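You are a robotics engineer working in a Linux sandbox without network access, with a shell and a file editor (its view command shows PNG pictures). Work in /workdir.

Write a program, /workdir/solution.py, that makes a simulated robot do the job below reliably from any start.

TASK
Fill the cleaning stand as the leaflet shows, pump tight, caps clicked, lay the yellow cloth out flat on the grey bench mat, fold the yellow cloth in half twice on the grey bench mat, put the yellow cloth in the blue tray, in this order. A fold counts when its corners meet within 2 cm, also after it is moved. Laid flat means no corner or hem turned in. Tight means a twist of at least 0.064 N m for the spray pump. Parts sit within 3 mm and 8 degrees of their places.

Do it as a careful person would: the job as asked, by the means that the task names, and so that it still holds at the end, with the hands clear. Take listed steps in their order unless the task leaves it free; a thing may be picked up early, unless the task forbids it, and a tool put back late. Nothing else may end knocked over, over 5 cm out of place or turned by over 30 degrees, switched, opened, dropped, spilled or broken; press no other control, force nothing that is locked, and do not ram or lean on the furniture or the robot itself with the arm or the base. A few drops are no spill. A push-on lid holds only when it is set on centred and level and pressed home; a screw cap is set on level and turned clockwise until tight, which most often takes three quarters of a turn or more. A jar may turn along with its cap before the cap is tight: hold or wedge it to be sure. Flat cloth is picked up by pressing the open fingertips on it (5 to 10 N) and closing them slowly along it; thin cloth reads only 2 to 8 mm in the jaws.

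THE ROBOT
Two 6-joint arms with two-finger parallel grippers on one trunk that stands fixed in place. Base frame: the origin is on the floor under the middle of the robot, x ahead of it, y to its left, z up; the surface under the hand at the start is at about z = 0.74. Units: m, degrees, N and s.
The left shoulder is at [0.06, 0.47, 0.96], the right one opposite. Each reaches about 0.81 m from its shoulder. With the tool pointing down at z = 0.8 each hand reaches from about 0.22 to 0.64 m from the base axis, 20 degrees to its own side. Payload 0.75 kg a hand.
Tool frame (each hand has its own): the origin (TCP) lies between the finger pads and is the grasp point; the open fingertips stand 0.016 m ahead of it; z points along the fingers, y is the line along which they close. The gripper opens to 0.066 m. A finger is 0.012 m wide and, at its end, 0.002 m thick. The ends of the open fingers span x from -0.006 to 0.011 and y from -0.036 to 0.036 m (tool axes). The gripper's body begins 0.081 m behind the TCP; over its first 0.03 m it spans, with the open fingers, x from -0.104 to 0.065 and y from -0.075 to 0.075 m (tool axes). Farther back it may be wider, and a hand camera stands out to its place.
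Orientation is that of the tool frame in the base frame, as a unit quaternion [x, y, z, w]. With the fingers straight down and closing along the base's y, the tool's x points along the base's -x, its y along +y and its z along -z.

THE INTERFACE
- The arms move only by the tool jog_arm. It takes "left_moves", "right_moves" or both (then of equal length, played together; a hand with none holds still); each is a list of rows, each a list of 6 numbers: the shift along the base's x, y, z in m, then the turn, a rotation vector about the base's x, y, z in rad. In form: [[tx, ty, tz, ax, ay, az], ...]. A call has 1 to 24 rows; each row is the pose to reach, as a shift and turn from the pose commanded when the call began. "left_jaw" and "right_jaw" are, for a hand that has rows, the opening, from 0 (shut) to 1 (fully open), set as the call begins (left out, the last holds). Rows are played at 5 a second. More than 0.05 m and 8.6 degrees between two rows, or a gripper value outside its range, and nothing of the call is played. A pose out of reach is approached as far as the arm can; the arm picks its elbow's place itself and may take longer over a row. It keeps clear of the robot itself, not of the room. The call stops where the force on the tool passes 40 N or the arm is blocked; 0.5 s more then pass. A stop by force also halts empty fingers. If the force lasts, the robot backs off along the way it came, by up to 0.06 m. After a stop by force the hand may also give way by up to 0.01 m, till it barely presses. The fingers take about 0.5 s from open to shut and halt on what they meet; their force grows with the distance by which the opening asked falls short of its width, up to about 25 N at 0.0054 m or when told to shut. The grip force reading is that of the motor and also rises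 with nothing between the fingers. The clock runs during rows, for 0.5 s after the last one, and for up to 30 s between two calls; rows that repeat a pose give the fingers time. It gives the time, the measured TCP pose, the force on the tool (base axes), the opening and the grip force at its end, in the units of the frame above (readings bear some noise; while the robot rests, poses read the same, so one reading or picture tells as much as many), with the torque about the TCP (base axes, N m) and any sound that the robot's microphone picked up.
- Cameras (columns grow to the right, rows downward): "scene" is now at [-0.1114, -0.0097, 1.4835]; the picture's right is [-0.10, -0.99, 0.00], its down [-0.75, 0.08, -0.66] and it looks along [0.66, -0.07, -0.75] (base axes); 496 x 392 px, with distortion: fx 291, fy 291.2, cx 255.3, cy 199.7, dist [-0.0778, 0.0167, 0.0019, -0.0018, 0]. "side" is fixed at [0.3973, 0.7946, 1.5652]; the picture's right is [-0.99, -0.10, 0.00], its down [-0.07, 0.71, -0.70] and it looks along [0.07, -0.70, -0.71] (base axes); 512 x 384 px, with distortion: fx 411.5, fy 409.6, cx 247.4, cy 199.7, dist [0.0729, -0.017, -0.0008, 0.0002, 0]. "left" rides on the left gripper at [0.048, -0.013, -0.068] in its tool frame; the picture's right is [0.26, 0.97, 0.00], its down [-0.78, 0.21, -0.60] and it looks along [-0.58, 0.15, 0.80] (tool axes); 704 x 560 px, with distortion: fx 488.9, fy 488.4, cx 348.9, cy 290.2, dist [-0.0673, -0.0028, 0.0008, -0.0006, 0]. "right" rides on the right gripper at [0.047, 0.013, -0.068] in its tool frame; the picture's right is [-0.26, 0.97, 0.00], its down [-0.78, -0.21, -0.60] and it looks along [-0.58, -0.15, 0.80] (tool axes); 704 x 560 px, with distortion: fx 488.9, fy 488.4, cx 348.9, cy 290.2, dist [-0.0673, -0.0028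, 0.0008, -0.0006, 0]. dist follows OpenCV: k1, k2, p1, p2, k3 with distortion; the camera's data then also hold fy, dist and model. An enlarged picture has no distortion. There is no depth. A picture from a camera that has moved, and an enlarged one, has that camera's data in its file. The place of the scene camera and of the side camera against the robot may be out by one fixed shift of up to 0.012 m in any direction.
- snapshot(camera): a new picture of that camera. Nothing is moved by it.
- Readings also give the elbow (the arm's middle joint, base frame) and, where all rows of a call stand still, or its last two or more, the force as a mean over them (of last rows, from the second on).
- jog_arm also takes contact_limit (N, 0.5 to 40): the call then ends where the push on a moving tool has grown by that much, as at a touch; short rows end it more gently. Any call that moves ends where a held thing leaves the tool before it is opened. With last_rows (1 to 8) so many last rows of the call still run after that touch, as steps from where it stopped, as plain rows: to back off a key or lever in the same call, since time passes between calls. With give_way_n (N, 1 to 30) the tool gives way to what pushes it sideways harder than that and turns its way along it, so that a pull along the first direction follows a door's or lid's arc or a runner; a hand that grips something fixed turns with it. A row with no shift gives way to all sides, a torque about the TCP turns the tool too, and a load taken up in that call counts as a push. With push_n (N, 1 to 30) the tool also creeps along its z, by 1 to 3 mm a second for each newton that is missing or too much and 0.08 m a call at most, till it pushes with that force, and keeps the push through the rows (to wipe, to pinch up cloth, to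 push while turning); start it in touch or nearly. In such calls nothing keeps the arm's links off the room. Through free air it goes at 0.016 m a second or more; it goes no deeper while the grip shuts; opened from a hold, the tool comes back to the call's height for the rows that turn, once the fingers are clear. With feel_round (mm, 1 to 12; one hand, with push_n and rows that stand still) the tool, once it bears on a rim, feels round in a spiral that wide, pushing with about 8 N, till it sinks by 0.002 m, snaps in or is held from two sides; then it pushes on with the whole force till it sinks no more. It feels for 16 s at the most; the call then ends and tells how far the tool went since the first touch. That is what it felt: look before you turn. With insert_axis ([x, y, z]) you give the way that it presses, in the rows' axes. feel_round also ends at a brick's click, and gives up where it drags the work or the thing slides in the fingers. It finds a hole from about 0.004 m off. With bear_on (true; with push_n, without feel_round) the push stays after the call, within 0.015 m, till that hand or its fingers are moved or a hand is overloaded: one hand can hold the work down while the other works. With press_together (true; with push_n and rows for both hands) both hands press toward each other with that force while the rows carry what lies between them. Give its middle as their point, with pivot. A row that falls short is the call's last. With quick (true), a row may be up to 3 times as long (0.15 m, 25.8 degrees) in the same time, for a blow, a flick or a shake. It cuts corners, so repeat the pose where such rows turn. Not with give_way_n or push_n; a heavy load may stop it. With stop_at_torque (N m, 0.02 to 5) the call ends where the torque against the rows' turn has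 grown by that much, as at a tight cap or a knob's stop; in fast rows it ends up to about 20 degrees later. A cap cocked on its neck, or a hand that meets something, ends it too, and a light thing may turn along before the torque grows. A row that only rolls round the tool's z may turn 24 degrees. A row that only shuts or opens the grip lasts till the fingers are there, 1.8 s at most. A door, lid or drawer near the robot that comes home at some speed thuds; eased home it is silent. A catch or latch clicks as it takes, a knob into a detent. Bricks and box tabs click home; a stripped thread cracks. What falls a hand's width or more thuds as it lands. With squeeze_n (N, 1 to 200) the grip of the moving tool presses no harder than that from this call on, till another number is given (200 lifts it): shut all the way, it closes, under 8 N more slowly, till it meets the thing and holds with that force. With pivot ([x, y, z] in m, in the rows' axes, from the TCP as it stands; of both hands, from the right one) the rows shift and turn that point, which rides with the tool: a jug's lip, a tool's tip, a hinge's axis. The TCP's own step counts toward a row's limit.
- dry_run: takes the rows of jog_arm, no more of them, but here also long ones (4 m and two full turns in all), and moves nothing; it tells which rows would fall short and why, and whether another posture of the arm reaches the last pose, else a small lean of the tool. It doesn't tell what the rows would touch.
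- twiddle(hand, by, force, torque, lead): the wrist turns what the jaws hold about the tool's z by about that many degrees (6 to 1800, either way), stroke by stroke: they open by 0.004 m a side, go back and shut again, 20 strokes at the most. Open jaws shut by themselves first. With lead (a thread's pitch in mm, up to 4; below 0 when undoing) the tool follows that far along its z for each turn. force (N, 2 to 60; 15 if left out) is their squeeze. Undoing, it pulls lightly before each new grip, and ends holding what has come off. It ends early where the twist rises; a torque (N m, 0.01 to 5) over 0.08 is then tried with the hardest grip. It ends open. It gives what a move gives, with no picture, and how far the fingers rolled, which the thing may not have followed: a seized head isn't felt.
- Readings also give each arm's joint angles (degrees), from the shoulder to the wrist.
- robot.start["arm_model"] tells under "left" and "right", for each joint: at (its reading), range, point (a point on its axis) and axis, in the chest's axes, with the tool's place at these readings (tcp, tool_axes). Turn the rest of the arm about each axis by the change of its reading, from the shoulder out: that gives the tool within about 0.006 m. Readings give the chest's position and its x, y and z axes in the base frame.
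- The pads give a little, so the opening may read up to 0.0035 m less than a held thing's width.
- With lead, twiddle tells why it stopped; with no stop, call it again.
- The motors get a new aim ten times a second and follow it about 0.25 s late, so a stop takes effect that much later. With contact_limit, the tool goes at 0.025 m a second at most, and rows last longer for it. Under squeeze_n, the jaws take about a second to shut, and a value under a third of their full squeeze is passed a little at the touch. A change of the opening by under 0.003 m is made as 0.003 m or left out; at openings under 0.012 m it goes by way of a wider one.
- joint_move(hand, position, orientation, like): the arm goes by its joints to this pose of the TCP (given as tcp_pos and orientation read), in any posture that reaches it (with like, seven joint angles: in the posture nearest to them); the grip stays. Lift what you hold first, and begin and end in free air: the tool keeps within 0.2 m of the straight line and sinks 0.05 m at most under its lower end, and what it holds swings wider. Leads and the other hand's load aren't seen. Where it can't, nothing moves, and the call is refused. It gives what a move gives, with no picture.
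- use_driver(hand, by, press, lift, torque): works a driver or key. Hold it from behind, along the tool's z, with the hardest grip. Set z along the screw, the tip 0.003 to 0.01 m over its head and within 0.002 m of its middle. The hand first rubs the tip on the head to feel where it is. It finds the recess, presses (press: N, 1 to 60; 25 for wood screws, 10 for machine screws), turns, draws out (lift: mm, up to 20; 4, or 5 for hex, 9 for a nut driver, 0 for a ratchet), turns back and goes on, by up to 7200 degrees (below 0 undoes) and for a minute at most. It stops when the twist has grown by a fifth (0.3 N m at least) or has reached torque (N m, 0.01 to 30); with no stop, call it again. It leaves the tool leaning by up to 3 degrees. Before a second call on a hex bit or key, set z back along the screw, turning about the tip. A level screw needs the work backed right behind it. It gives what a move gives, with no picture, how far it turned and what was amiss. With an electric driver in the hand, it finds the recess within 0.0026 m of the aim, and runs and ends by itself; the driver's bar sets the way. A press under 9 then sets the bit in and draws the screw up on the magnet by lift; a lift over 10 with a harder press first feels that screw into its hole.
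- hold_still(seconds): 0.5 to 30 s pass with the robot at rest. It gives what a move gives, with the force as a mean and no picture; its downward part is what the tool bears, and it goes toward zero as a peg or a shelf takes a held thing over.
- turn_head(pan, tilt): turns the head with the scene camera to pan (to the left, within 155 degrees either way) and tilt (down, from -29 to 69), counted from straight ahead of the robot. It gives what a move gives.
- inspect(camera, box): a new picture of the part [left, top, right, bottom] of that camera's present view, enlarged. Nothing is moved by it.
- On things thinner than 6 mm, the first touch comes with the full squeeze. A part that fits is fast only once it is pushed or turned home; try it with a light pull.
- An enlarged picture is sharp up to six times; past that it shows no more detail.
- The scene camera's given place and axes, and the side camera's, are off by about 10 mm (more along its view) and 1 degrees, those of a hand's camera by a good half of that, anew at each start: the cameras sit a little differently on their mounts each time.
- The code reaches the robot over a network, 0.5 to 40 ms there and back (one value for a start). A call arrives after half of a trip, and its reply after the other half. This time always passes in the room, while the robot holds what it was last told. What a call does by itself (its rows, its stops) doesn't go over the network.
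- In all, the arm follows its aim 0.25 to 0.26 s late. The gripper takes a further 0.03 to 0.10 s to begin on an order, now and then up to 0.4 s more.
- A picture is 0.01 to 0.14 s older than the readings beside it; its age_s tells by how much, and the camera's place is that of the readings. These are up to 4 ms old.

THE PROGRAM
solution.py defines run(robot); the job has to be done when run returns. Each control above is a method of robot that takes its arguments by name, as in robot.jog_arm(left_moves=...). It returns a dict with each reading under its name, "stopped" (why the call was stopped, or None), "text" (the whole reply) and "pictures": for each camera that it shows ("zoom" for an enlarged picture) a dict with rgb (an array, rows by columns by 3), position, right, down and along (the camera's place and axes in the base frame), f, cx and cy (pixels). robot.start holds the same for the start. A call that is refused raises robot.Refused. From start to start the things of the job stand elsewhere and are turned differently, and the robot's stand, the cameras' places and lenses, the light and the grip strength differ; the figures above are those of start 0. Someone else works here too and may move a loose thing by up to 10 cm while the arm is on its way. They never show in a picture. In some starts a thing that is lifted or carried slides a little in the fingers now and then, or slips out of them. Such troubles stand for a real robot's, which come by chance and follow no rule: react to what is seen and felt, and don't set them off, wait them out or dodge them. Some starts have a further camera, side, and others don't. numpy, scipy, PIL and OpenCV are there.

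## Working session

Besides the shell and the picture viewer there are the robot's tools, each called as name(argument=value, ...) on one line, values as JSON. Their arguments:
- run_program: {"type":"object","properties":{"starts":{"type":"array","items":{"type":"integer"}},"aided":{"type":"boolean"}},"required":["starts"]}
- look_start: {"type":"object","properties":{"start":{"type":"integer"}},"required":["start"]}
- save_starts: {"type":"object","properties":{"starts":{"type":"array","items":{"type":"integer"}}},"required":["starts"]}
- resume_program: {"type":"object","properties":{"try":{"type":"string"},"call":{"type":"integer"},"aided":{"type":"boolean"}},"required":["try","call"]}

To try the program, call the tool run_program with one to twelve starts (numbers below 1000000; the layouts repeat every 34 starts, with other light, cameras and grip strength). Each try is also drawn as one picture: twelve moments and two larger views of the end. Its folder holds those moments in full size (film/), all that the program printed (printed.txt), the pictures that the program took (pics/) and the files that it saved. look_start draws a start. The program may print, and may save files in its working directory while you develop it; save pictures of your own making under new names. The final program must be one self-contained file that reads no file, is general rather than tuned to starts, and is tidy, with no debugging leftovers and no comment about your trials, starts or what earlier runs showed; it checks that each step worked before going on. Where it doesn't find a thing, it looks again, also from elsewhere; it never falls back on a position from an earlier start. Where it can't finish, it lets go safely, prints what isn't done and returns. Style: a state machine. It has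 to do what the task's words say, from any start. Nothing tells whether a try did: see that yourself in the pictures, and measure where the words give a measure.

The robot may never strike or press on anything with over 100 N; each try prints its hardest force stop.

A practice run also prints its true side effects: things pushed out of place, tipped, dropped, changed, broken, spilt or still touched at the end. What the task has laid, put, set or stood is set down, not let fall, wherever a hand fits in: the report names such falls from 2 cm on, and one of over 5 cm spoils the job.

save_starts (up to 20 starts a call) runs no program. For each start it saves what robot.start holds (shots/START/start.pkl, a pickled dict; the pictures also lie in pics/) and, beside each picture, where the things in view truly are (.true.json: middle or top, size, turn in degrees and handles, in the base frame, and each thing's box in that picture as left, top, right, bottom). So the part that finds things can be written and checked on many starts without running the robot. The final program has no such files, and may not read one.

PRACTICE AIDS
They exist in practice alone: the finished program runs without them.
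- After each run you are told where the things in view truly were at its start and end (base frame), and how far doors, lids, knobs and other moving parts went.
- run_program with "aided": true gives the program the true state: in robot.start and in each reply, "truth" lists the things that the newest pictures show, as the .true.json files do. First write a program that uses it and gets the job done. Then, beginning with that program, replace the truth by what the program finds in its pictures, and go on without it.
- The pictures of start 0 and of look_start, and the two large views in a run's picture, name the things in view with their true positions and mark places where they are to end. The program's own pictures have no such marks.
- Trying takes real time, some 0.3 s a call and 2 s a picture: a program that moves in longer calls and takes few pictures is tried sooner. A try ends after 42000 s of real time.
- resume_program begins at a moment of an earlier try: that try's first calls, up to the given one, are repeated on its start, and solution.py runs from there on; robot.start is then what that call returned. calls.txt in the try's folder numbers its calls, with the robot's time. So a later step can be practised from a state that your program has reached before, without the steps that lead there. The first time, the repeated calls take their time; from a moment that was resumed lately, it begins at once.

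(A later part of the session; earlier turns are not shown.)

```bash
cd /workdir/dev; grep -n "def plan_pinch" -A22 ../parts_013/p85_cloth.py; grep -n "def plan_hang" -A32 ../parts_013/p85_cloth.py; python3 - <<'E'
from tab import truth
import numpy as np
np.set_printoptions(precision=3,suppress=True,linewidth=200)
for s in range(0,34,3):
    T=truth(s); c=np.array(T['yellow cloth']['own_corners']); d=c[2]-c[3]
    print(s,c[3,:2],c[2,:2],'%.3f %.0f'%(np.hypot(*d[:2]),np.degrees(np.arctan2(d[1],d[0]))),c[0],c[1])
E
```

```text
59:    def plan_pinch(self, hand, pinch, most_skew, end=None):
60-        """Give the pinch the best tool pose there is; end is a place and a turn that the wrist has to get to."""
61-        ways = [(abs(tilt) + 0.5 * abs(skew), bearing(pinch.inward) + (skew + flip) * DEG, tilt * DEG)
62-                for skew in range(-most_skew, most_skew + 1, 15) for flip in (-90, 90) for tilt in range(-24, 37, 4)]
63-        for cost, yaw, tilt in sorted(ways):
64-            tool = pinch.tool_at(yaw, tilt)
65-            if cost < pinch.cost and all(within_reach(hand, pose, 20 * DEG) for pose in (tool, tool * PEEK)):
66-                cost += posture_cost(hand, tool)
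67-                if end:
68-                    last = Pose(end[0], rot_z(end[1]) @ tool.R)
69-                    first_roll, last_roll = inverse(hand, tool)[5], inverse(hand, last)[5]
70-                    cost += abs(last_roll) / DEG / 10 + 1000 * (abs(last_roll) > 150 * DEG or abs(last_roll - first_roll) > np.pi)
71-                if cost < min(pinch.cost, 500):
72-                    room = self.bench.arm_room(hand, tool, pinch.opening, ["cloth"])
73-                    cost += 15 * (room < 0.005)
74-                    if room > 0.001 and cost < pinch.cost:
75-                        pinch.cost, pinch.tool = cost, tool
76-        return pinch
77-
78-    def held_at(self, hand, tip, R):
79-        """The tool with its fingertips there that leans least from R, within reach and clear of the things."""
80-        for lean in LEANS:
81-            pose = Pose(tip, lean @ R) * TIP.inverse()
207:    def plan_hang(self, place, *pair):
208-        """Both hands lift a corner each, and bring them side by side over the work place."""
209-        turning, along = turning_to_square(*pair), unit(pair[0].place - pair[1].place)
210-        if abs(turning) > 125 * DEG:
211-            raise Trouble("the arms would cross")
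212-        pinches = {}
213-        for hand, corner in zip(HANDS, pair):
214-            square = np.cross(corner.edges[np.argmax(corner.edges @ along * -SIDE[hand])], UP)
215-            pinch = Pinch(corner.place + corner.inward * 0.022, square * np.sign(square @ corner.inward), opening=0.045)
216-            pinches[hand] = self.plan_pinch(hand, pinch, 90, (place + LEFT * SIDE[hand] * 0.135, turning))
217-        if not all(pinch.tool for pinch in pinches.values()) or arms_gap({hand: pinches[hand].tool for hand in HANDS}, JAW_SPAN) < 0.03:
218-            raise Trouble("the corners are out of reach")
219-        start, gap = (pinches["left"].spot + pinches["right"].spot) / 2, length(pinches["left"].spot - pinches["right"].spot)
220-        waypoints = []
221-        for share, z in ((0, 0.12), (0.3, 0.2), (0.65, 0.27), (1, HANGING)):
222-            middle, half = start + (place + AHEAD * 0.17 - start) * share + UP * z, (gap + max(0.19 - gap, 0) * share) / 2
223-            tips = {hand: middle + rot_z(turning * share) @ along * SIDE[hand] * half for hand in HANDS}
224-            waypoints.append(self.posed(pinches, tips, turning * share))
225-        self.level_with(pinches, place, 0.135, turning, 0.02, 0.012)
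226-        return pinches, waypoints
227-
228-    def level_with(self, pinches, place, half, turning, ahead, z):
229-        """Tool poses for a hem that hangs square to the work place."""
230-        return self.posed(pinches, {hand: place + [ahead, SIDE[hand] * half, z] for hand in HANDS}, turning)
231-
232-    def lay_out(self, pinches, place, turning):
233-        """Pull the held hem taut, and lay the hanging cloth down from its far hem toward the robot."""
234-        arms = self.cell.arms
235-
236-        def half_gap():
237-            return length(np.subtract(*((arms[hand].pose * TIP).p for hand in HANDS))) / 2
238-
239-        for half in np.arange(half_gap() + 0.007, 0.142, 0.007):
0 [ 0.344 -0.047] [ 0.574 -0.146] 0.250 -23 [0.426 0.045 0.743] [ 0.494 -0.033  0.743]
3 [ 0.397 -0.114] [ 0.608 -0.157] 0.215 -12 [ 0.489 -0.031  0.743] [ 0.553 -0.105  0.743]
6 [ 0.271 -0.049] [ 0.509 -0.142] 0.256 -21 [0.36  0.016 0.743] [ 0.415 -0.065  0.743]
9 [ 0.41  -0.124] [ 0.645 -0.236] 0.260 -25 [ 0.49  -0.018  0.743] [ 0.564 -0.094  0.743]
12 [ 0.405 -0.099] [ 0.647 -0.096] 0.242 1 [0.452 0.056 0.743] [ 0.543 -0.018  0.743]
15 [ 0.303 -0.118] [ 0.534 -0.228] 0.256 -25 [ 0.398 -0.06   0.743] [ 0.448 -0.143  0.743]
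18 [ 0.305 -0.248] [ 0.561 -0.287] 0.259 -9 [ 0.396 -0.115  0.743] [ 0.465 -0.191  0.743]
21 [ 0.328 -0.043] [ 0.564 -0.149] 0.259 -24 [0.434 0.046 0.743] [ 0.491 -0.034  0.743]
24 [0.521 0.004] [ 0.685 -0.136] 0.216 -40 [0.558 0.053 0.743] [ 0.604 -0.04   0.743]
27 [ 0.433 -0.067] [ 0.649 -0.161] 0.236 -24 [ 0.486 -0.01   0.743] [ 0.55  -0.086  0.743]
30 [ 0.448 -0.176] [ 0.696 -0.254] 0.260 -17 [ 0.55  -0.077  0.743] [ 0.61  -0.152  0.743]
33 [0.366 0.02 ] [ 0.552 -0.158] 0.257 -44 [0.498 0.08  0.743] [ 0.531 -0.021  0.743]
```

```bash
cd /workdir; python3 - <<'E'
def sub(f,a,b,n=1):
    s=open(f).read(); assert a in s,(f,a); open(f,'w').write(s.replace(a,b) if n==0 else s.replace(a,b,n))
def cut(f,a,b,new):
    s=open(f).read(); i=s.index(a); j=s.index(b,i); open(f,'w').write(s[:i]+new+s[j:])
f='parts/p85_cloth.py'
cut(f,'    def arms_gap(self','    def held_at(','''    def keep_apart(self, poses, width):
        """Whether the arms keep clear of each other, both truly and as the robot reckons it from its readings."""
        def clear(both):
            left, right = (arm_skin(hand, both[hand], width) for hand in HANDS)
            return cKDTree(left).query(right, distance_upper_bound=ARMS_GAP)[0].min() > ARMS_GAP

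        return len(poses) < 2 or clear(poses) and clear(
            {hand: forward(hand, inverse(hand, poses[hand]) - self.cell.calibration.offsets(hand)) for hand in HANDS})

    def ways_to(self, hand, pinch, most_skew, end):
        """Costs, yaws and tool poses for a pinch, the plainest first; end is a place and a turn for the wrist to get to."""
        ways = [(abs(tilt) + abs(skew) * 45 / most_skew, bearing(pinch.inward) + (skew + flip) * DEG, tilt * DEG)
                for skew in range(-most_skew, most_skew + 1, 15) for flip in (-90, 90) for tilt in range(-25, 46, 5)]
        for cost, yaw, tilt in sorted(ways):
            tool = pinch.tool_at(yaw, tilt)
            if all(within_reach(hand, pose, 20 * DEG) for pose in (tool, tool * PEEK)):
                first = inverse(hand, tool)[5]
                last = inverse(hand, Pose(end[0], tool_down(yaw + end[1])))[5] if end else first
                if not end or abs(last) < 150 * DEG and abs(last - first) < np.pi:
                    room = self.bench.arm_room(hand, tool, pinch.opening, ["cloth"])
                    if room > 0.001:
                        yield cost + posture_cost(hand, tool) + abs(last) / DEG / 10 + 15 * (room < 0.005), yaw, tool

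    def plan_pinches(self, pinches, most_skew, ends=None):
        """Give the pinches the best tool poses that go together; returns what they cost."""
        count = 8 if len(pinches) == 1 else 45
        ways = [list(itertools.islice(self.ways_to(hand, pinch, most_skew, ends and ends[hand]), count))
                for hand, pinch in pinches.items()]
        for choice in sorted(itertools.product(*ways), key=lambda choice: sum(way[0] for way in choice))[:1200:len(pinches) ** 2]:
            if all(self.keep_apart({hand: way[2] * back for hand, way in zip(pinches, choice)}, JAW_SPAN)
                   for back in (UNTURNED, PEEK)):
                for pinch, (_, pinch.yaw, pinch.tool) in zip(pinches.values(), choice):
                    pass
                return sum(way[0] for way in choice)
        raise Trouble("the cloth is out of reach")

''')
sub(f,'''                for pinch, (_, pinch.yaw, pinch.tool) in zip(pinches.values(), choice):
                    pass
''','''                for pinch, way in zip(pinches.values(), choice):
                    _, pinch.yaw, pinch.tool = way
''')
sub(f,'self.cost, self.tool, self.yaw, self.pinned = np.inf, None, 0.0, None','self.tool, self.yaw, self.pinned = None, 0.0, None')
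cut(f,'    def posed(self','    def sweep(','''    def posed(self, pinches, tips, turning=0.0, upright=True):
        """Tool poses that have the pinched spots at these places, turned by that much; two hands lean apart."""
        middle = np.mean(list(tips.values()), 0)
        for apart in (12, 24, 36) if upright else (0, 8, 16):
            poses = {hand: self.held_at(hand, tips[hand], turn(np.cross(unit(middle - tips[hand]), UP) * apart * DEG)
                                        @ rot_z(turning) @ (tool_down(pinch.yaw) if upright else pinch.tool.R))
                     for hand, pinch in pinches.items()}
            if self.keep_apart(poses, 0.01):
                return poses
        raise Trouble("the hands would come too near each other")

''')
cut(f,'        options = {hand: self.plan_pinch(hand, Pinch(corner.place','        if stuck:\n            middle','''        hand, pinch = self.cheapest([({hand: Pinch(corner.place, corner.inward, bite)}, 0) for hand in HANDS],
                                    15 if stuck else 90, dict.fromkeys(HANDS, (goal, turning))).popitem()
        pinches, spot = {hand: pinch}, pinch.spot
''')
sub(f,'''    def held_at(''','''    def cheapest(self, options, most_skew, ends=None):
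        """Of these sets of pinches, each with an extra cost, the one that is easiest to make."""
        costs = []
        for pinches, extra in options:
            try:
                costs.append(extra + self.plan_pinches(pinches, most_skew, ends))
            except Trouble:
                costs.append(np.inf)
        if min(costs) == np.inf:
            raise Trouble("the cloth is out of reach")
        return options[np.argmin(costs)][0]

    def held_at(''')
cut(f,'            pinch = Pinch(corner.place + (corner.inward @ hem)','        start, gap =','''            pinches[hand] = Pinch(corner.place + (corner.inward @ hem) * hem * BESIDE * 1.4, inward, BITE)
        self.plan_pinches(pinches, 90, {hand: (place + LEFT * SIDE[hand] * 0.135, turning) for hand in HANDS})
''')
sub(f,''', {h: p.cost for h, p in pinches.items()}, "stuck"''',''', "stuck"''')
E
sed -n '/^class Folder/,$p' parts/p85_cloth.py | head -5
```

```text
class Folder(Spreader):
    """Folds the flat cloth corner to corner, and lays the folded cloth in the tray."""

    def __init__(self, bench):
        super().__init__(bench)
```

```bash
cd /workdir; python3 - <<'E'
def sub(f,a,b,n=1):
    s=open(f).read(); assert a in s,(f,a); open(f,'w').write(s.replace(a,b) if n==0 else s.replace(a,b,n))
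def cut(f,a,b,new):
    s=open(f).read(); i=s.index(a); j=s.index(b,i); open(f,'w').write(s[:i]+new+s[j:])
f='parts/p85_cloth.py'
cut(f,'    def cheapest(','    def held_at(','')
sub(f,'''class Pinch:''','''def cheapest(planner, options):
    """The plan, without its cost, for the best of the options; the planner raises Trouble where it finds none."""
    plans = []
    for option in options:
        with suppress(Trouble):
            plans.append(planner(*option))
    if not plans:
        raise Trouble("the cloth is out of reach")
    return min(plans, key=lambda plan: plan[0])[1:]


class Pinch:''')
sub('parts/p00_base.py','from collections import Counter\n','from collections import Counter\nfrom contextlib import suppress\n')
cut(f,'    def plan_drag(','    def plan_hang(','''    def plan_drag(self, hand, place, corner, stuck):
        """One hand draws a corner to the near left of the work place; a stuck cloth is hung and turned on the way."""
        goal, far = place + TRAIL[-1], place + TRAIL[1] if stuck else corner.place
        turning = wrap(bearing(far - goal) - bearing(corner.inward))
        turning = wrap(2 * turning + np.pi) / 2 if stuck else np.clip(turning, -70 * DEG, 70 * DEG)
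        pinches = {hand: Pinch(corner.place, corner.inward, self.chance.uniform(0.02, 0.03) if stuck else 0.044)}
        cost, spot = self.plan_pinches(pinches, 15 if stuck else 90, {hand: (goal, turning)}), pinches[hand].spot
        if stuck:
            stations = zip([(spot + place + TRAIL[0]) / 2, *(place + TRAIL)], (0, 0.5, 1, 1, 1))
        else:
            rise = 0.03 + 0.12 * ramp(unit(goal - spot) @ corner.inward, 0, 0.7)
            stations = [(spot + (goal - spot) * share + UP * z, share) for share, z in ((0.2, rise), (0.6, rise), (1, 0))]
        return cost, pinches, [self.posed(pinches, {hand: tip}, turning * share) for tip, share in stations]

''')
sub(f,'''HANGING = CLOTH_SIDE - BITE
''','''HANGING = CLOTH_SIDE - BITE
# The way of a single held corner, from the work place: high enough for the cloth to hang free, then down to its near left.
TRAIL = np.array([[0.15, 0, 0.42], [0.24, -0.12, 0.4], [0.18, -0.05, 0.27], [0.035, 0.125, 0.014]])
''')
sub(f,'''self.plan_hang(place, *corners) if len(corners) == 2 else self.plan_drag(place, *corners, stuck)''','''(self.plan_hang(place, *corners) if len(corners) == 2 else
                                      cheapest(self.plan_drag, [(hand, place, *corners, stuck) for hand in HANDS]))''')
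cut(f,'            self.cell.grip({"right": 0.04}, 2)','            return\n        waypoints = self.plan_lay','''            self.cell.grip({"left": 0.04}, 2)
            self.holding = ["right"]
            self.park(["left"])
            self.sweep([self.posed({"right": pinches["right"]}, {"right": tip}, turning) for tip in place + TRAIL])
''')
cut(f,'    def plan_fold(','    def sight_corner(','''    def plan_fold(self, quad, holds, layers, extra=0):
        """Pinches on the quad's first side; holds tells for each hand at which end, and how far from that corner."""
        along = unit(quad[1] - quad[0])
        inward = np.cross(UP, along)
        pinches = {hand: Pinch(quad[end] + along * beside * (1 - 2 * end), inward, FOLD_BITE, layers)
                   for hand, (end, beside) in holds.items()}
        cost = extra + self.plan_pinches(pinches, 30)
        last = self.posed(pinches, {hand: pinch.spot + inward * 0.16 + UP * 0.015 for hand, pinch in pinches.items()}, upright=False)
        cost += sum(angle_between(last[hand].R[:, 2], pinch.tool.R[:, 2]) for hand, pinch in pinches.items()) / DEG
        return cost, quad, holds, pinches

''')
cut(f,'    def fold(self','        along = unit(quad[1] - quad[0])\n        inward = np.cross(UP, along)\n        corners','''    def fold(self, options, short=0.0):
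        """Take a side of the cloth, lift it so that the opposite side slides nearer, and lay it on that."""
        quad, holds, pinches = cheapest(self.plan_fold, options)
        layers = options[0][2]
        note("  FOLD", {h: p.spot for h, p in pinches.items()}, FOLD_BITE, holds, short)
''')
cut(f,'        self.fold(outline.quad(), {"left"','    def stow(','''        self.fold([(outline.quad(), {"left": (0, BESIDE), "right": (1, BESIDE)}, 1)])

    def fold_second(self, outline):
        """One hand brings one end of the folded strip to the other, and holds it near the open side to do so."""
        self.fold([(np.roll(outline.quad(), -first, 0), {hand: (end, STRIP_HOLD)}, 2, extra)
                   for first, end, extra in ((3, 0, 0), (1, 1, 25)) for hand in HANDS])

''')
sub(f,'''        pinch = self.plan_pinch("right", Pinch(corner, inward, STACK_BITE, 4), 15, (tray.p, turning))
        if not pinch.tool:
            raise Trouble("the folded cloth is out of reach")
        pinches, hanging = {"right": pinch}, diagonal - STACK_BITE
''','''        pinch = Pinch(corner, inward, STACK_BITE, 4)
        pinches, hanging = {"right": pinch}, diagonal - STACK_BITE
        self.plan_pinches(pinches, 15, {"right": (tray.p, turning)})
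''')
f='dev/t_cplan.py'
cut(f,"    try: p,w=F.plan_hang(pl,c3,c2)","    q=np.array([pl+Y*0.035","""    try: p,w=F.plan_hang(pl,c3,c2); out+='| hang '+' '.join('%d/%s'%(bearing(-x.tool.R[:,0])/DEG,tilt(x.tool)) for x in p.values())
    except Trouble as e: out+='| nohang '+str(e)[4:16]
    for st in (0,1):
        try: p,w=cheapest(F.plan_drag,[(h,pl,c3,st) for h in HANDS]); out+='| d%d '%st+' '.join(h[0] for h,x in p.items())
        except Trouble as e: out+='| nodrag '+str(e)
    X,Y=AHEAD,LEFT; q=np.array([pl+Y*0.15,pl-Y*0.15,pl-Y*0.15+X*0.3,pl+Y*0.15+X*0.3])
    try:
        p,w=F.plan_hang(pl,C(q[0],-Y,X),C(q[1],X,Y)); out+='| again '+' '.join(tilt(x.tool) for x in p.values())
        w=F.plan_lay(p,pl,0.135,0); out+=' lay %.2f '%((w[0]['left']*TIP).p[0]-pl[0])+','.join(tilt(x['left']) for x in w)
        for half in (0.117,0.152): F.level_with(p,pl,half,0,0.15,HANGING+0.055)
        for st in TRAIL: F.posed({'right':p['right']},{'right':pl+st})
    except Trouble as e: out+='| noagain '+str(e)
    try:
        c,_,_,p=F.plan_fold(q,{'left':(0,BESIDE),'right':(1,BESIDE)},1); out+='| f1 %.0f '%c+' '.join(tilt(x.tool) for x in p.values())
        for dx,z in ((0.03,FOLD_LIFT),(0.05,0.11),(0.11,0.08),(0.17,0.017)): F.posed(p,{h:x.spot+X*dx+UP*z for h,x in p.items()},upright=False)
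    except Trouble as e: out+=' !'+str(e)
    q=np.array([pl+Y*0.15+X*0.035,pl-Y*0.15+X*0.035,pl-Y*0.15+X*0.185,pl+Y*0.15+X*0.185]); out+='| f2'
    for f,e in ((3,0),(1,1)):
        for h in HANDS:
            try: out+=' %.0f'%F.plan_fold(np.roll(q,-f,0),{h:(e,STRIP_HOLD)},2)[0]
            except Trouble: out+=' -'
""")
E
cd dev; python3 t_cplan.py 2>&1 | tail -40
```

```text
 0 t 0.49 -0.33 pl 0.326 +0.290 | hang -23/11 -23/11| d0 r| d1 r| again 4 4 lay 0.34 51,46,38,29,12,12| f1 12 4 4| f2 22 106 - 5| stow ok 0.8s
 1 t 0.45 -0.28 pl 0.278 +0.290 | hang -75/4 104/4| d0 r| d1 l| again 4 4 lay 0.34 35,32,24,15,12,12| f1 10 4 4| f2 6 - - 6| stow ok 0.8s
 2 t 0.45 -0.43 pl 0.278 +0.280 | nohang cloth is out| d0 r| d1 r| again 4 4 lay 0.34 60,56,49,37,12,12| f1 19 4 4| f2 - 42 - 18| stow ok 0.7s
 3 t 0.45 -0.38 pl 0.278 +0.290 | hang -43/30 -12/16| d0 r| d1 r| again 4 4 lay 0.33 48,44,37,26,12,12| f1 10 4 4| f2 27 64 - 5| stow ok 0.8s
 4 t 0.45 -0.38 pl 0.278 +0.290 | hang -48/30 163/4| d0 r| d1 r| again 4 4 lay 0.35 52,48,40,26,12,12| f1 10 4 4| f2 27 64 - 5| stow ok 0.8s
 5 t 0.45 -0.33 pl 0.278 +0.320 | nohang cloth is out| d0 r| d1 r| again 4 4 lay 0.36 43,39,32,15,12,12| f1 10 4 4| f2 6 - - 6| stow ok 0.7s
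 6 t 0.40 -0.33 pl 0.263 +0.280 | hang -21/4 -20/6| d0 r| d1 r| again 4 4 lay 0.31 33,33,25,18,12,12| f1 9 4 4| f2 15 86 - 20| stow ok 0.8s
 7 t 0.45 -0.43 pl 0.278 +0.290 | nohang cloth is out| d0 r| d1 r| again 4 4 lay 0.34 56,56,49,34,12,12| f1 19 4 4| f2 45 31 - 4| stow ok 0.7s
 8 t 0.40 -0.43 pl 0.263 +0.310 | nohang cloth is out| d0 r| d1 r| again 4 4 lay 0.36 56,52,45,30,12,12| f1 10 4 4| f2 36 37 - 4| stow ok 0.7s
 9 t 0.45 -0.38 pl 0.278 +0.290 | hang -58/35 153/20| d0 r| d1 r| again 4 4 lay 0.34 48,44,41,26,12,12| f1 10 4 4| f2 27 64 - 5| stow ok 0.8s
10 t 0.45 -0.48 pl 0.268 +0.290 | nohang cloth is out| d0 r| d1 r| again 4 4 lay 0.36 72,68,61,42,12,12| f1 28 4 4| f2 - 9 - 3| stow ok 0.8s
11 t 0.45 -0.48 pl 0.278 +0.290 | nohang cloth is out| d0 r| d1 r| again 4 4 lay 0.35 72,68,61,46,12,12| f1 28 4 4| f2 - 9 - 3| stow ok 0.7s
12 t 0.45 -0.28 pl 0.278 +0.290 | hang -32/35 28/30| d0 r| d1 r| again 4 4 lay 0.33 32,32,25,15,12,12| f1 10 4 4| f2 6 - - 6| stow ok 0.7s
13 t 0.45 -0.38 pl 0.278 +0.290 | hang -51/16 -35/4| d0 r| d1 r| again 4 4 lay 0.34 48,44,41,26,12,12| f1 10 4 4| f2 27 64 - 5| stow ok 0.7s
14 t 0.45 -0.38 pl 0.278 +0.290 | nohang cloth is out| d0 r| d1 r| again 4 4 lay 0.34 48,44,41,26,12,12| f1 10 4 4| f2 27 64 - 5| stow ok 0.6s
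15 t 0.45 -0.38 pl 0.278 +0.290 | hang -27/25 154/4| d0 r| d1 r| again 4 4 lay 0.34 48,44,41,26,12,12| f1 10 4 4| f2 27 64 - 5| stow ok 0.8s
16 t 0.49 -0.38 pl 0.326 +0.290 | hang -49/30 162/11| d0 r| d1 r| again 4 4 lay 0.34 59,56,48,37,12,12| f1 16 4 4| f2 39 75 - 4| stow ok 0.8s
17 t 0.45 -0.38 pl 0.278 +0.290 | hang -48/40 148/16| d0 r| d1 r| again 4 4 lay 0.34 48,44,41,26,12,12| f1 10 4 4| f2 27 64 - 5| stow ok 0.8s
18 t 0.40 -0.43 pl 0.263 +0.280 | nohang cloth is out| d0 r| d1 r| again 4 4 lay 0.36 60,56,49,34,12,12| f1 19 4 4| f2 48 21 - 18| stow ok 0.7s
19 t 0.45 -0.38 pl 0.278 +0.290 | hang -30/25 152/11| d0 r| d1 r| again 4 4 lay 0.34 48,44,41,26,12,12| f1 10 4 4| f2 27 64 - 5| stow ok 0.8s
20 t 0.45 -0.38 pl 0.278 +0.290 | nohang cloth is out| d0 r| d1 r| again 4 4 lay 0.34 48,44,41,26,12,12| f1 10 4 4| f2 27 75 - 5| stow ok 0.7s
21 t 0.45 -0.28 pl 0.278 +0.290 | hang -24/6 -24/4| d0 r| d1 l| again 4 4 lay 0.36 39,35,28,15,12,12| f1 10 4 4| f2 6 - - 6| stow ok 0.7s
22 t 0.45 -0.48 pl 0.278 +0.290 | nohang cloth is out| d0 r| d1 r| again 4 4 lay 0.34 69,65,57,46,12,12| f1 28 4 4| f2 - 9 - 3| stow ok 0.7s
23 t 0.45 -0.28 pl 0.278 +0.290 | hang -24/20 155/20| d0 r| d1 l| again 4 4 lay 0.34 35,32,24,15,12,12| f1 10 4 4| f2 6 - - 6| stow ok 0.8s
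24 t 0.49 -0.33 pl 0.326 +0.290 | hang -42/25 16/40| d0 l| d1 r| again 4 4 lay 0.34 51,47,40,29,12,12| f1 12 4 4| f2 22 - - 5| stow ok 0.8s
25 t 0.45 -0.53 pl 0.278 +0.290 | hang -72/40 -23/4| d0 r| d1 r| again 11 4 lay 0.33 87,86,69,53,19,12| f1 51 11 4| f2 - 8 - 3| stow ok 0.9s
26 t 0.45 -0.38 pl 0.278 +0.290 | hang -61/25 165/4| d0 r| d1 r| again 4 4 lay 0.34 48,44,41,26,12,12| f1 10 4 4| f2 27 64 - 5| stow ok 0.8s
27 t 0.45 -0.33 pl 0.278 +0.290 | hang -25/30 169/25| d0 r| d1 r| again 4 4 lay 0.34 40,40,32,18,12,12| f1 10 4 4| f2 15 94 - 5| stow ok 0.7s
28 t 0.45 -0.38 pl 0.268 +0.290 | hang -42/35 18/25| d0 r| d1 r| again 4 4 lay 0.31 41,37,33,22,12,12| f1 10 4 4| f2 27 62 - 5| stow ok 0.7s
29 t 0.44 -0.48 pl 0.278 +0.290 | nohang cloth is out| d0 r| d1 r| again 4 4 lay 0.34 69,65,57,45,12,12| f1 28 4 4| f2 - 10 - 3| stow ok 0.7s
30 t 0.49 -0.38 pl 0.326 +0.290 | nohang cloth is out| d0 r| d1 r| again 4 4 lay 0.34 59,56,48,37,12,12| f1 16 4 4| f2 39 75 - 4| stow ok 0.7s
31 t 0.44 -0.38 pl 0.278 +0.290 | hang -14/20 -13/11| d0 r| d1 r| again 4 4 lay 0.34 48,44,40,26,12,12| f1 10 4 4| f2 27 65 - 5| stow ok 0.7s
32 t 0.49 -0.38 pl 0.326 +0.290 | hang -26/30 3/30| d0 r| d1 r| again 4 4 lay 0.34 59,56,48,37,12,12| f1 16 4 4| f2 39 75 - 4| stow ok 0.8s
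33 t 0.45 -0.28 pl 0.278 +0.290 | hang -44/16 136/4| d0 r| d1 l| again 4 4 lay 0.34 35,32,24,15,12,12| f1 10 4 4| f2 6 - - 6| stow ok 0.6s
```

```bash
cd /workdir; python3 - <<'E'
def sub(f,a,b,n=1):
    s=open(f).read(); assert a in s,(f,a); open(f,'w').write(s.replace(a,b) if n==0 else s.replace(a,b,n))
sub('parts/p85_cloth.py','''        self.open_sides[layers - 1] = way
''','''        self.open_sides[layers - 1] = way
        probe("released", list(pinches))
''')
sub('dev/e_probe.py',"""    elif TAP.truth:
""","""    elif tag=='released':
        for h in name: c.view(h)
    elif TAP.truth:
""")
E
cat > dev/e8.py <<'E'
exec(open('/workdir/dev/e_common.py').read())
exec(open('/workdir/dev/e_probe.py').read())
class Late(Exception): pass
def exp(robot):
    global JOB
    JOB=Job(robot); F=JOB.folder
    cycles=[(35,45,35),(26,24,18)][::1 if S%2 else -1]
    old,oldj=JOB.fold,JOB.judge_cloth
    def fold():
        global FOLD_BITE,BITE,HANGING,STRIP_HOLD
        if JOB.cloth_done==1 and cycles and TAP.t<480:
            b,short,rb=cycles.pop(0); FOLD_BITE=b*MM
            F.fold([(JOB.outline.quad(),{"left":(0,BESIDE),"right":(1,BESIDE)},1)],short*MM)
            o=F.look(1); probe('judge'); folds_shown(o); q=o.quad()
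            pair=tuple(min(o.corners,key=lambda c:length(c.place-p)) for p in (q[3],q[2]))
            F.choices=lambda *a:[(1,pair)]; BITE=rb*MM; HANGING=CLOTH_SIDE-BITE
            try: F.open_up(o,0)
            finally: del F.choices; BITE=0.035; HANGING=CLOTH_SIDE-BITE
            return JOB.judge_cloth
        FOLD_BITE=[0.035,0.026][S//2%2]; STRIP_HOLD=[0.025,0.045,0.07][S%3]
        return old()
    def judge_cloth():
        if TAP.t>700: note('LATE'); return JOB.finish
        return oldj()
    JOB.fold,JOB.judge_cloth=fold,judge_cloth
    JOB.run()
E
cd dev; python3 mk.py e8.py; python3 -m pyflakes ../solution.py 2>/dev/null | head; python3 - <<'E'
import ast,builtins,sys
src=open('/workdir/solution.py').read(); t=ast.parse(src)
names={n.id for n in ast.walk(t) if isinstance(n,ast.Name) and isinstance(n.ctx,ast.Store)}|{n.name for n in ast.walk(t) if isinstance(n,(ast.FunctionDef,ast.ClassDef))}|{a.arg for n in ast.walk(t) if isinstance(n,ast.arguments) for a in n.args+n.kwonlyargs+[x for x in (n.vararg,n.kwarg) if x]}|{(a.asname or a.name) for n in ast.walk(t) if isinstance(n,(ast.Import,ast.ImportFrom)) for a in n.names}|set(dir(builtins))
print({n.id for n in ast.walk(t) if isinstance(n,ast.Name)}-names)
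attrs={n.attr for n in ast.walk(t) if isinstance(n,ast.Attribute) and isinstance(n.value,ast.Name) and n.value.id=='self' and isinstance(n.ctx,ast.Load)}
st={n.attr for n in ast.walk(t) if isinstance(n,ast.Attribute) and isinstance(n.ctx,ast.Store)}
print(attrs-st-names)
E
cat dv.py; ls ../runs | tail -12
```

```text
{'S', 'trouble', 'refusal'}
set()
"""offline helpers: views from a run's log"""
import build,pickle,cv2,numpy as np
from harness import read_log
from mont import mont
sol=build.load(); globals().update({k:v for k,v in sol.__dict__.items() if not k.startswith('__')})
class Run:
    def __init__(s,name,cal=None):
        s.dir='/workdir/runs/'+name; s.L=read_log(s.dir); s.cal=Calibration(); s.cal.values=pickle.load(open(cal or s.dir+'/cal.pkl','rb'))
        s.q=[]; q={}; s.T=[]; T={}; s.w=[]; w={}
        for n,e in s.L:
            for h in HANDS:
                if h+'_tcp_pos' in e: q[h]=read_joints(h,e); w[h]=e[h+'_grip_width']
            for t in e.get('truth',[]): T[t['name']]=t
            s.q.append(dict(q)); s.T.append(dict(T)); s.w.append(dict(w))
    def tool(s,n,h): return forward(h,s.q[n][h]+s.cal.offsets(h))
    def view(s,n):
        e=s.L[n][1]; cam=e['args']['camera']; p=dict(list(e['pics'].values())[0]); p['rgb']=np.ascontiguousarray(cv2.imread(s.dir+'/img/%04d.png'%n)[...,::-1])
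        bs=given_pose(p) if cam=='scene' else s.q[n][cam]; return View(p,cam,bs,s.cal.camera_pose(cam,bs))
    def shots(s): return [n for n,(name,e) in enumerate(s.L) if name in('snapshot','inspect')]
def draw(im,v,pts,col=(0,0,255),closed=False,k=1):
    cv2.polylines(im,[np.rint(((v.project(np.asarray(pts))+0.5)*k-0.5)*16).astype(np.int32)],closed,col,1,cv2.LINE_AA,4)
def bgr(v,k=1,g=1):
    im=np.ascontiguousarray((255*(v.rgb[...,::-1]/255)**g).astype(np.uint8)); return im if k==1 else cv2.resize(im,None,fx=k,fy=k,interpolation=cv2.INTER_CUBIC)
def masked(R,n):
    v=R.view(n); P=[]
    for h in HANDS:
        p=arm_pieces(h,R.q[n][h]+R.cal.offsets(h),R.w[n][h]); P+=p[:6] if h==v.camera else p
    hide_pieces(v,P); return v
def dots(im,v,th,col=(0,0,255),k=1,others=()):
    for p in (v.project(th.edges(v,others)[0])+0.5)*k-0.5: cv2.circle(im,tuple(np.rint(p*16).astype(int)),10,col,-1,cv2.LINE_AA,4)

def shape_of(n): return PARTS[n].shape if n in PARTS else FIXTURES[n][0] if n in FIXTURES else POST if n=='post' else LEAFLET
def restored(f):
    b=Bench(None); d=pickle.load(open(f,'rb')); b.things={n:Thing(shape_of(n),Pose(*v)) for n,v in d['things'].items()}; b.mounted=d['mounted']; b.mat=d['mat']; b.heap=d['heap']; return b
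012_start68
012_start71
012_start8
012_start90
013_start1
013_start10
013_start15
013_start16
013_start25
013_start38
013_start71
013_start8
```

```bash
cd /workdir/dev; cat > mock.py <<'E'
"""kinematic mock robot with a drawn cloth, to catch slips of the pen in the cloth code"""
from t_plan import *
import sys
class Mock:
    class Refused(Exception): pass
    def __init__(s):
        L=read_log('/workdir/runs/013_start1'); s.pics={c:dict(p) for c,p in L[0][1]['pics'].items()}
        s.pics['scene']=[dict(e['pics']['scene']) for n,e in L if n=='snapshot' and 'scene' in e['pics']][0]
        s.size={'scene':(496,392),'left':(704,560),'right':(704,560)}
        s.cmd=dict(PARKED); s.w=dict.fromkeys(HANDS,0.066); s.poly=None; s.t=0; s.n=0; s.truth={}; s.cal=Calibration()
        s.start=s.reply(); s.start['pictures']={c:s.pic(c) for c in s.size}
    def q(s,h):
        q=inverse(h,s.cmd[h]); return q+Arm.give(type('A',(),{'hand':h}),q)[0]
    def reply(s,**k):
        r=dict(stopped=None,text='',pictures={},t=s.t); s.n+=1
        for h in HANDS:
            q=s.q(h); P=forward(h,q); sd=-1 if h=='left' else 1
            r.update({h+'_tcp_pos':P.p,h+'_orientation':Rotation.from_matrix(P.R).as_quat(),h+'_grip_width':s.w[h],h+'_contact_force':[0,0,0],h+'_wrist_torque':[0,0,0],
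              h+'_joint angles':np.array([sd*q[0],q[1]-ELBOW_CRANK,0,q[2]+ELBOW_CRANK,sd*q[3],q[4],sd*q[5]])/DEG})
        r.update(k); return r
    def pic(s,c,box=None):
        p=dict(s.pics[c]); W,H=s.size[c]
        if box:
            k=W/(box[2]-box[0]); p.update(f=p['f']*k,fy=p['f']*k,cx=(p['cx']-box[0])*k,cy=(p['cy']-box[1])*k,dist=np.zeros(5))
        p['rgb']=np.full((H,W,3),128,np.uint8); bs=given_pose(p) if c=='scene' else s.q(c); v=View(p,c,bs,s.cal.camera_pose(c,bs))
        if s.poly is not None:
            pts=np.concatenate([np.linspace(a,b,40) for a,b in zip(s.poly,np.roll(s.poly,-1,0))]); pts=pts[v.pose.local(pts)[:,2]>0.02]
            if len(pts)>2: cv2.fillPoly(p['rgb'],[np.rint(np.clip(v.project(pts),-3000,3000)).astype(np.int32)],(220,190,60))
        return p
    def snapshot(s,camera): return s.reply(pictures={camera:s.pic(camera)})
    def inspect(s,camera,box): return s.reply(pictures={'zoom':s.pic(camera,box)})
    def joint_move(s,hand,position,orientation): s.cmd[hand]=Pose(position,Rotation.from_quat(orientation).as_matrix()); s.t+=2; return s.reply()
    def jog_arm(s,**k):
        for h in HANDS:
            if h+'_moves' in k:
                M=np.array(k[h+'_moves']); P=s.cmd[h]; n=len(M); assert n<=24
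                ps=[P]+[Pose(P.p+m[:3],turn(m[3:])@P.R) for m in M]
                for a,b in zip(ps,ps[1:]): d=a.offset_to(b); assert length(d[:3])<0.05 and length(d[3:])<8.6*DEG
                s.cmd[h]=ps[-1]
                if h+'_jaw' in k: s.w[h]=max(0.004,k[h+'_jaw']*0.066)
        s.t+=n/5+0.5; return s.reply()
if __name__=='__main__':
    np.set_printoptions(precision=1,suppress=True,linewidth=200)
    s=int(sys.argv[1]); M=Mock(); J=Job(M); b,tr=layout(s)
    for n in MOUNTS: b.things[n].pose=seat_of(n,b.things[MOUNTS[n][0]])
    J.bench.things,J.bench.mat=b.things,b.mat; F=J.folder; pl=F.work_place()+UP*0.004; X,Y=AHEAD,LEFT
    sol.note=lambda *a:print('%.0f'%M.t,*a) if len(sys.argv)>2 or a[0][:7] in('  SHAPE','  ACTIO','  FOLD','STATE','Trouble') else 0
    def rect(x0,x1,y0,y1): M.poly=np.array([pl+X*x0+Y*y1,pl+X*x0+Y*y0,pl+X*x1+Y*y0,pl+X*x1+Y*y1])
    def probe(tag,*a):
        if tag=='taken' and J.folds_made==1: rect(0.04,0.185,-.15,.15)
        if tag=='taken' and J.folds_made==2: rect(0.04,0.185,-.04,.1)
        if tag=='laid': rect(0,.297,-.148,.148)
        if tag=='stack down': M.poly=M.poly-M.poly.mean(0)+tr+UP*0.02
    sol.probe=probe; rect(0.05,0.2,-.14,.14)
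    st=J.judge_cloth; k=0
    while st and k<12: print(st.__name__,'%.0f'%M.t,M.n,'cpu %.1f'%time.process_time()); st=st(); k+=1
E
python3 mock.py 3 v 2>&1 | cut -c1-220 | tail -90
```

```text
65   swept [('left', array([-0.4,  3.2, 10.2]), 0.004), ('right', array([  1.5,  -0.9, -11.4]), 0.004)]
65   stretch 276.0 281.0039201439756
65   swept [('left', array([-0.5,  3.2, 10. ]), 0.004), ('right', array([-2.6, -3.1,  5.9]), 0.004)]
65   stretch 290.00000000000006 296.04155716812863
66   swept [('left', array([ 3.1, -0.3, -9.8]), 0.004), ('right', array([  1.3,  -0.2, -10.6]), 0.004)]
66   stretch 304.00000000000006 304.307918370767
79   swept [('right', array([ -2.4,  -0.5, -11. ]), 0.004)]
82   swept [('right', array([ 1.5,  3.3, 15.2]), 0.022)]
judge_cloth 82 62 cpu 1.8
85   SHAPE [279.7 149.1 278.9 149.2] [316.7 316.6] fill 1.008 area 0.467 [np.float64(1.0), np.float64(1.0), np.float64(1.0), np.float64(1.0)]
spread 85 65 cpu 1.9
85   ACTION 1.0483047560042444 [(array([0.5, 0. ]), np.float64(1.0)), (array([ 0.5, -0.2]), np.float64(1.0))] stuck False
94   swept [('left', array([ -4.2,   3.6, -16.5]), 0.043000000000000003), ('right', array([ -4.8,  -2.8, -12. ]), 0.043000000000000003)]
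95   swept [('left', array([ -1.1,   1. , -11.9]), 0.043000000000000003), ('right', array([-0.1, -0.1, -8.5]), 0.043000000000000003)]
95   press [('left', array([ -2.4,   2.8, -15.2]), array([0, 0, 0])), ('right', array([ -1.5,  -1. , -10.2]), array([0, 0, 0]))]
96   press [('left', array([ -3.7,   4.5, -19.4]), array([0, 0, 0])), ('right', array([ -2.8,  -1.8, -12.9]), array([0, 0, 0]))]
97   press [('left', array([ -5. ,   6.2, -23.6]), array([0, 0, 0])), ('right', array([ -4.1,  -2.7, -15.6]), array([0, 0, 0]))]
97   press [('left', array([ -6.4,   7.9, -27.8]), array([0, 0, 0])), ('right', array([ -5.4,  -3.6, -18.2]), array([0, 0, 0]))]
100   pinched [('left', array([ -6.4,   7.9, -27.8]), 0.004), ('right', array([ -5.4,  -3.6, -18.2]), 0.004)]
101   swept [('left', array([ 3.5, -3.5, 17. ]), 0.004), ('right', array([ 4.6,  2.8, 12.4]), 0.004)]
105   swept [('left', array([-3. ,  1.7, 16.4]), 0.004), ('right', array([-2.1, -1.1, 11.9]), 0.004)]
106   swept [('left', array([-1.1,  2.7, 10.6]), 0.004), ('right', array([  1. ,   1. , -11.6]), 0.004)]
106   stretch 234.0 236.6008819651401
106   swept [('left', array([-0.4,  3.3, 10.4]), 0.004), ('right', array([-1.7, -4.1,  6.1]), 0.004)]
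106   stretch 248.00000000000003 255.25588179336728
107   swept [('left', array([  2. ,  -1.4, -10.2]), 0.004), ('right', array([  1.1,   0.4, -10.9]), 0.004)]
107   stretch 262.0 260.6114934448388
107   lay from 0.32999999999999996
110   swept [('left', array([  4. ,  -0.8, -12.4]), 0.004), ('right', array([  3.5,   0.8, -10.4]), 0.004)]
118   swept [('left', array([-0.7, -2.2,  8.5]), 0.004), ('right', array([-5.7, -2.9, -7.5]), 0.004)]
121   swept [('left', array([ 2.5, -2.5, 12.3]), 0.022), ('right', array([3. , 2.4, 7.2]), 0.022)]
judge_cloth 121 90 cpu 2.4
124   SHAPE [294.4 296.2 294.3 296.3] [417.5 417.7] fill 1.008 area 0.977 [np.float64(1.0), np.float64(1.0), np.float64(1.0), np.float64(1.0)]
fold 124 93 cpu 2.5
124   FOLD {'left': array([0.3, 0. , 0.7]), 'right': array([ 0.3, -0.2,  0.7])} 0.035 {'left': (0, 0.016), 'right': (1, 0.016)} 0.0
128   corner left [-0.3  0.7  0. ]
128   corner right [ 0.2 -0.7  0. ]
130   swept [('left', array([ -2.2,   5.2, -12.2]), 0.043000000000000003), ('right', array([-3.3, -4.1, -7. ]), 0.043000000000000003)]
131   swept [('left', array([ 0. ,  0.1, -8.5]), 0.043000000000000003), ('right', array([ 1.3,  0.8, -4.4]), 0.043000000000000003)]
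132   press [('left', array([ -0.9,   1.8, -10.4]), array([0, 0, 0])), ('right', array([ 0.4, -0.3, -4.8]), array([0, 0, 0]))]
133   press [('left', array([ -1.8,   3.4, -13.2]), array([0, 0, 0]))]
133   press [('left', array([ -2.7,   5. , -16. ]), array([0, 0, 0]))]
134   press [('left', array([ -3.6,   6.6, -18.8]), array([0, 0, 0]))]
136   pinched [('left', array([ -3.6,   6.6, -18.8]), 0.004), ('right', array([ 0.4, -0.3, -4.8]), 0.004)]
138   swept [('left', array([ 2.5, -4.8, 12.7]), 0.004), ('right', array([1.6, 2.8, 6.4]), 0.004)]
138   flaps {'left': (np.float64(31.078413961844667), np.float64(8.889525796523294)), 'right': (np.float64(35.26260932678719), np.float64(-15.620250731408063))}
140   swept [('left', array([ 1.3, -0.6, 13.8]), 0.004), ('right', array([1.5, 1. , 8.9]), 0.004)]
140   ends ['left', 'right'] [array([2.1, 2.7]), array([ 2.1, -2.8])]
143   swept [('left', array([ 0.8,  2.1, -9.5]), 0.004), ('right', array([ 2. , -0.1, -5.4]), 0.004)]
143   ends ['left', 'right'] [array([0.5, 0.1]), array([0.5, 0.1])]
145   swept [('left', array([ -0.4,   3.5, -10.9]), 0.004), ('right', array([ 1.4, -0.9, -7. ]), 0.004)]
148   swept [('left', array([ 2.4, -2.6, 15.6]), 0.022), ('right', array([ 2.6,  2.9, 11.1]), 0.022)]
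judge_cloth 148 116 cpu 2.9
151   SHAPE [297.8 143.2 297.5 143.3] [330.4 330.3] fill 1.009 area 0.478 [np.float64(1.0), np.float64(1.0), np.float64(1.0), np.float64(1.0)]
fold 151 119 cpu 3.0
151   FOLD {'left': array([0.4, 0. , 0.7])} 0.035 {'left': (0, 0.045)} 0.0
157   corner left [-0.3  0.1  0. ]
159   swept [('left', array([ -3.9,   4. , -14.5]), 0.043000000000000003)]
160   swept [('left', array([ -0.5,   0.5, -10.3]), 0.043000000000000003)]
160   press [('left', array([ -1.9,   2.2, -13. ]), array([0, 0, 0]))]
161   press [('left', array([ -3.3,   4. , -16.6]), array([0, 0, 0]))]
162   press [('left', array([ -4.7,   5.7, -20.2]), array([0, 0, 0]))]
162   press [('left', array([ -6.1,   7.5, -23.8]), array([0, 0, 0]))]
165   pinched [('left', array([ -6.1,   7.5, -23.8]), 0.004)]
166   swept [('left', array([ 3.5, -4. , 15.1]), 0.004)]
166   flaps {'left': (np.float64(26.804035144673783), np.float64(51.50617038138189))}
168   swept [('left', array([ -1.3,  -1.2, -11. ]), 0.004)]
168   ends ['left'] [array([ 1.6, -4.4]), None]
168   ends ['scene'] [array([ 1.6, -4.4]), array([ 0.1, -5.7])]
171   swept [('left', array([ -2.2,   1.2, -12.7]), 0.004)]
171   ends ['left'] [array([-1.1,  0.7]), None]
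171   ends ['scene'] [array([-1.1,  0.7]), array([ 0. , -0.1])]
173   swept [('left', array([ -6.1,   3.4, -19.6]), 0.004)]
175   swept [('left', array([ 2.2, -2.8, 19.2]), 0.022)]
judge_cloth 175 142 cpu 3.3
180   SHAPE [137.  141.3 137.2 141.4] [197.1 196.8] fill 1.013 area 0.218 [np.float64(1.0), np.float64(1.0), np.float64(1.0), np.float64(1.0)]
stow 180 145 cpu 3.4
183   corner right [ 4.9 -6.7  0. ]
185   swept [('right', array([ -4.9,  -2.4, -13.2]), 0.06)]
186   swept [('right', array([-0.5, -0.2, -9.6]), 0.06)]
187   press [('right', array([ -1.6,  -1.5, -11.9]), array([0, 0, 0]))]
188   press [('right', array([ -2.7,  -2.9, -15.1]), array([0, 0, 0]))]
188   press [('right', array([ -3.8,  -4.2, -18.3]), array([0, 0, 0]))]
189   press [('right', array([ -4.9,  -5.5, -21.5]), array([0, 0, 0]))]
191   pinched [('right', array([ -4.9,  -5.5, -21.5]), 0.004)]
193   swept [('right', array([ 4. ,  3.2, 14. ]), 0.004)]
195   swept [('right', array([ 0.1,  1. , 14.4]), 0.004)]
198   swept [('right', array([-1.2, -2.1,  3.7]), 0.004)]
204   swept [('right', array([ 1.1, -1.4, -6.7]), 0.004)]
207   swept [('right', array([ 3.4,  0.3, 10.7]), 0.022)]
```

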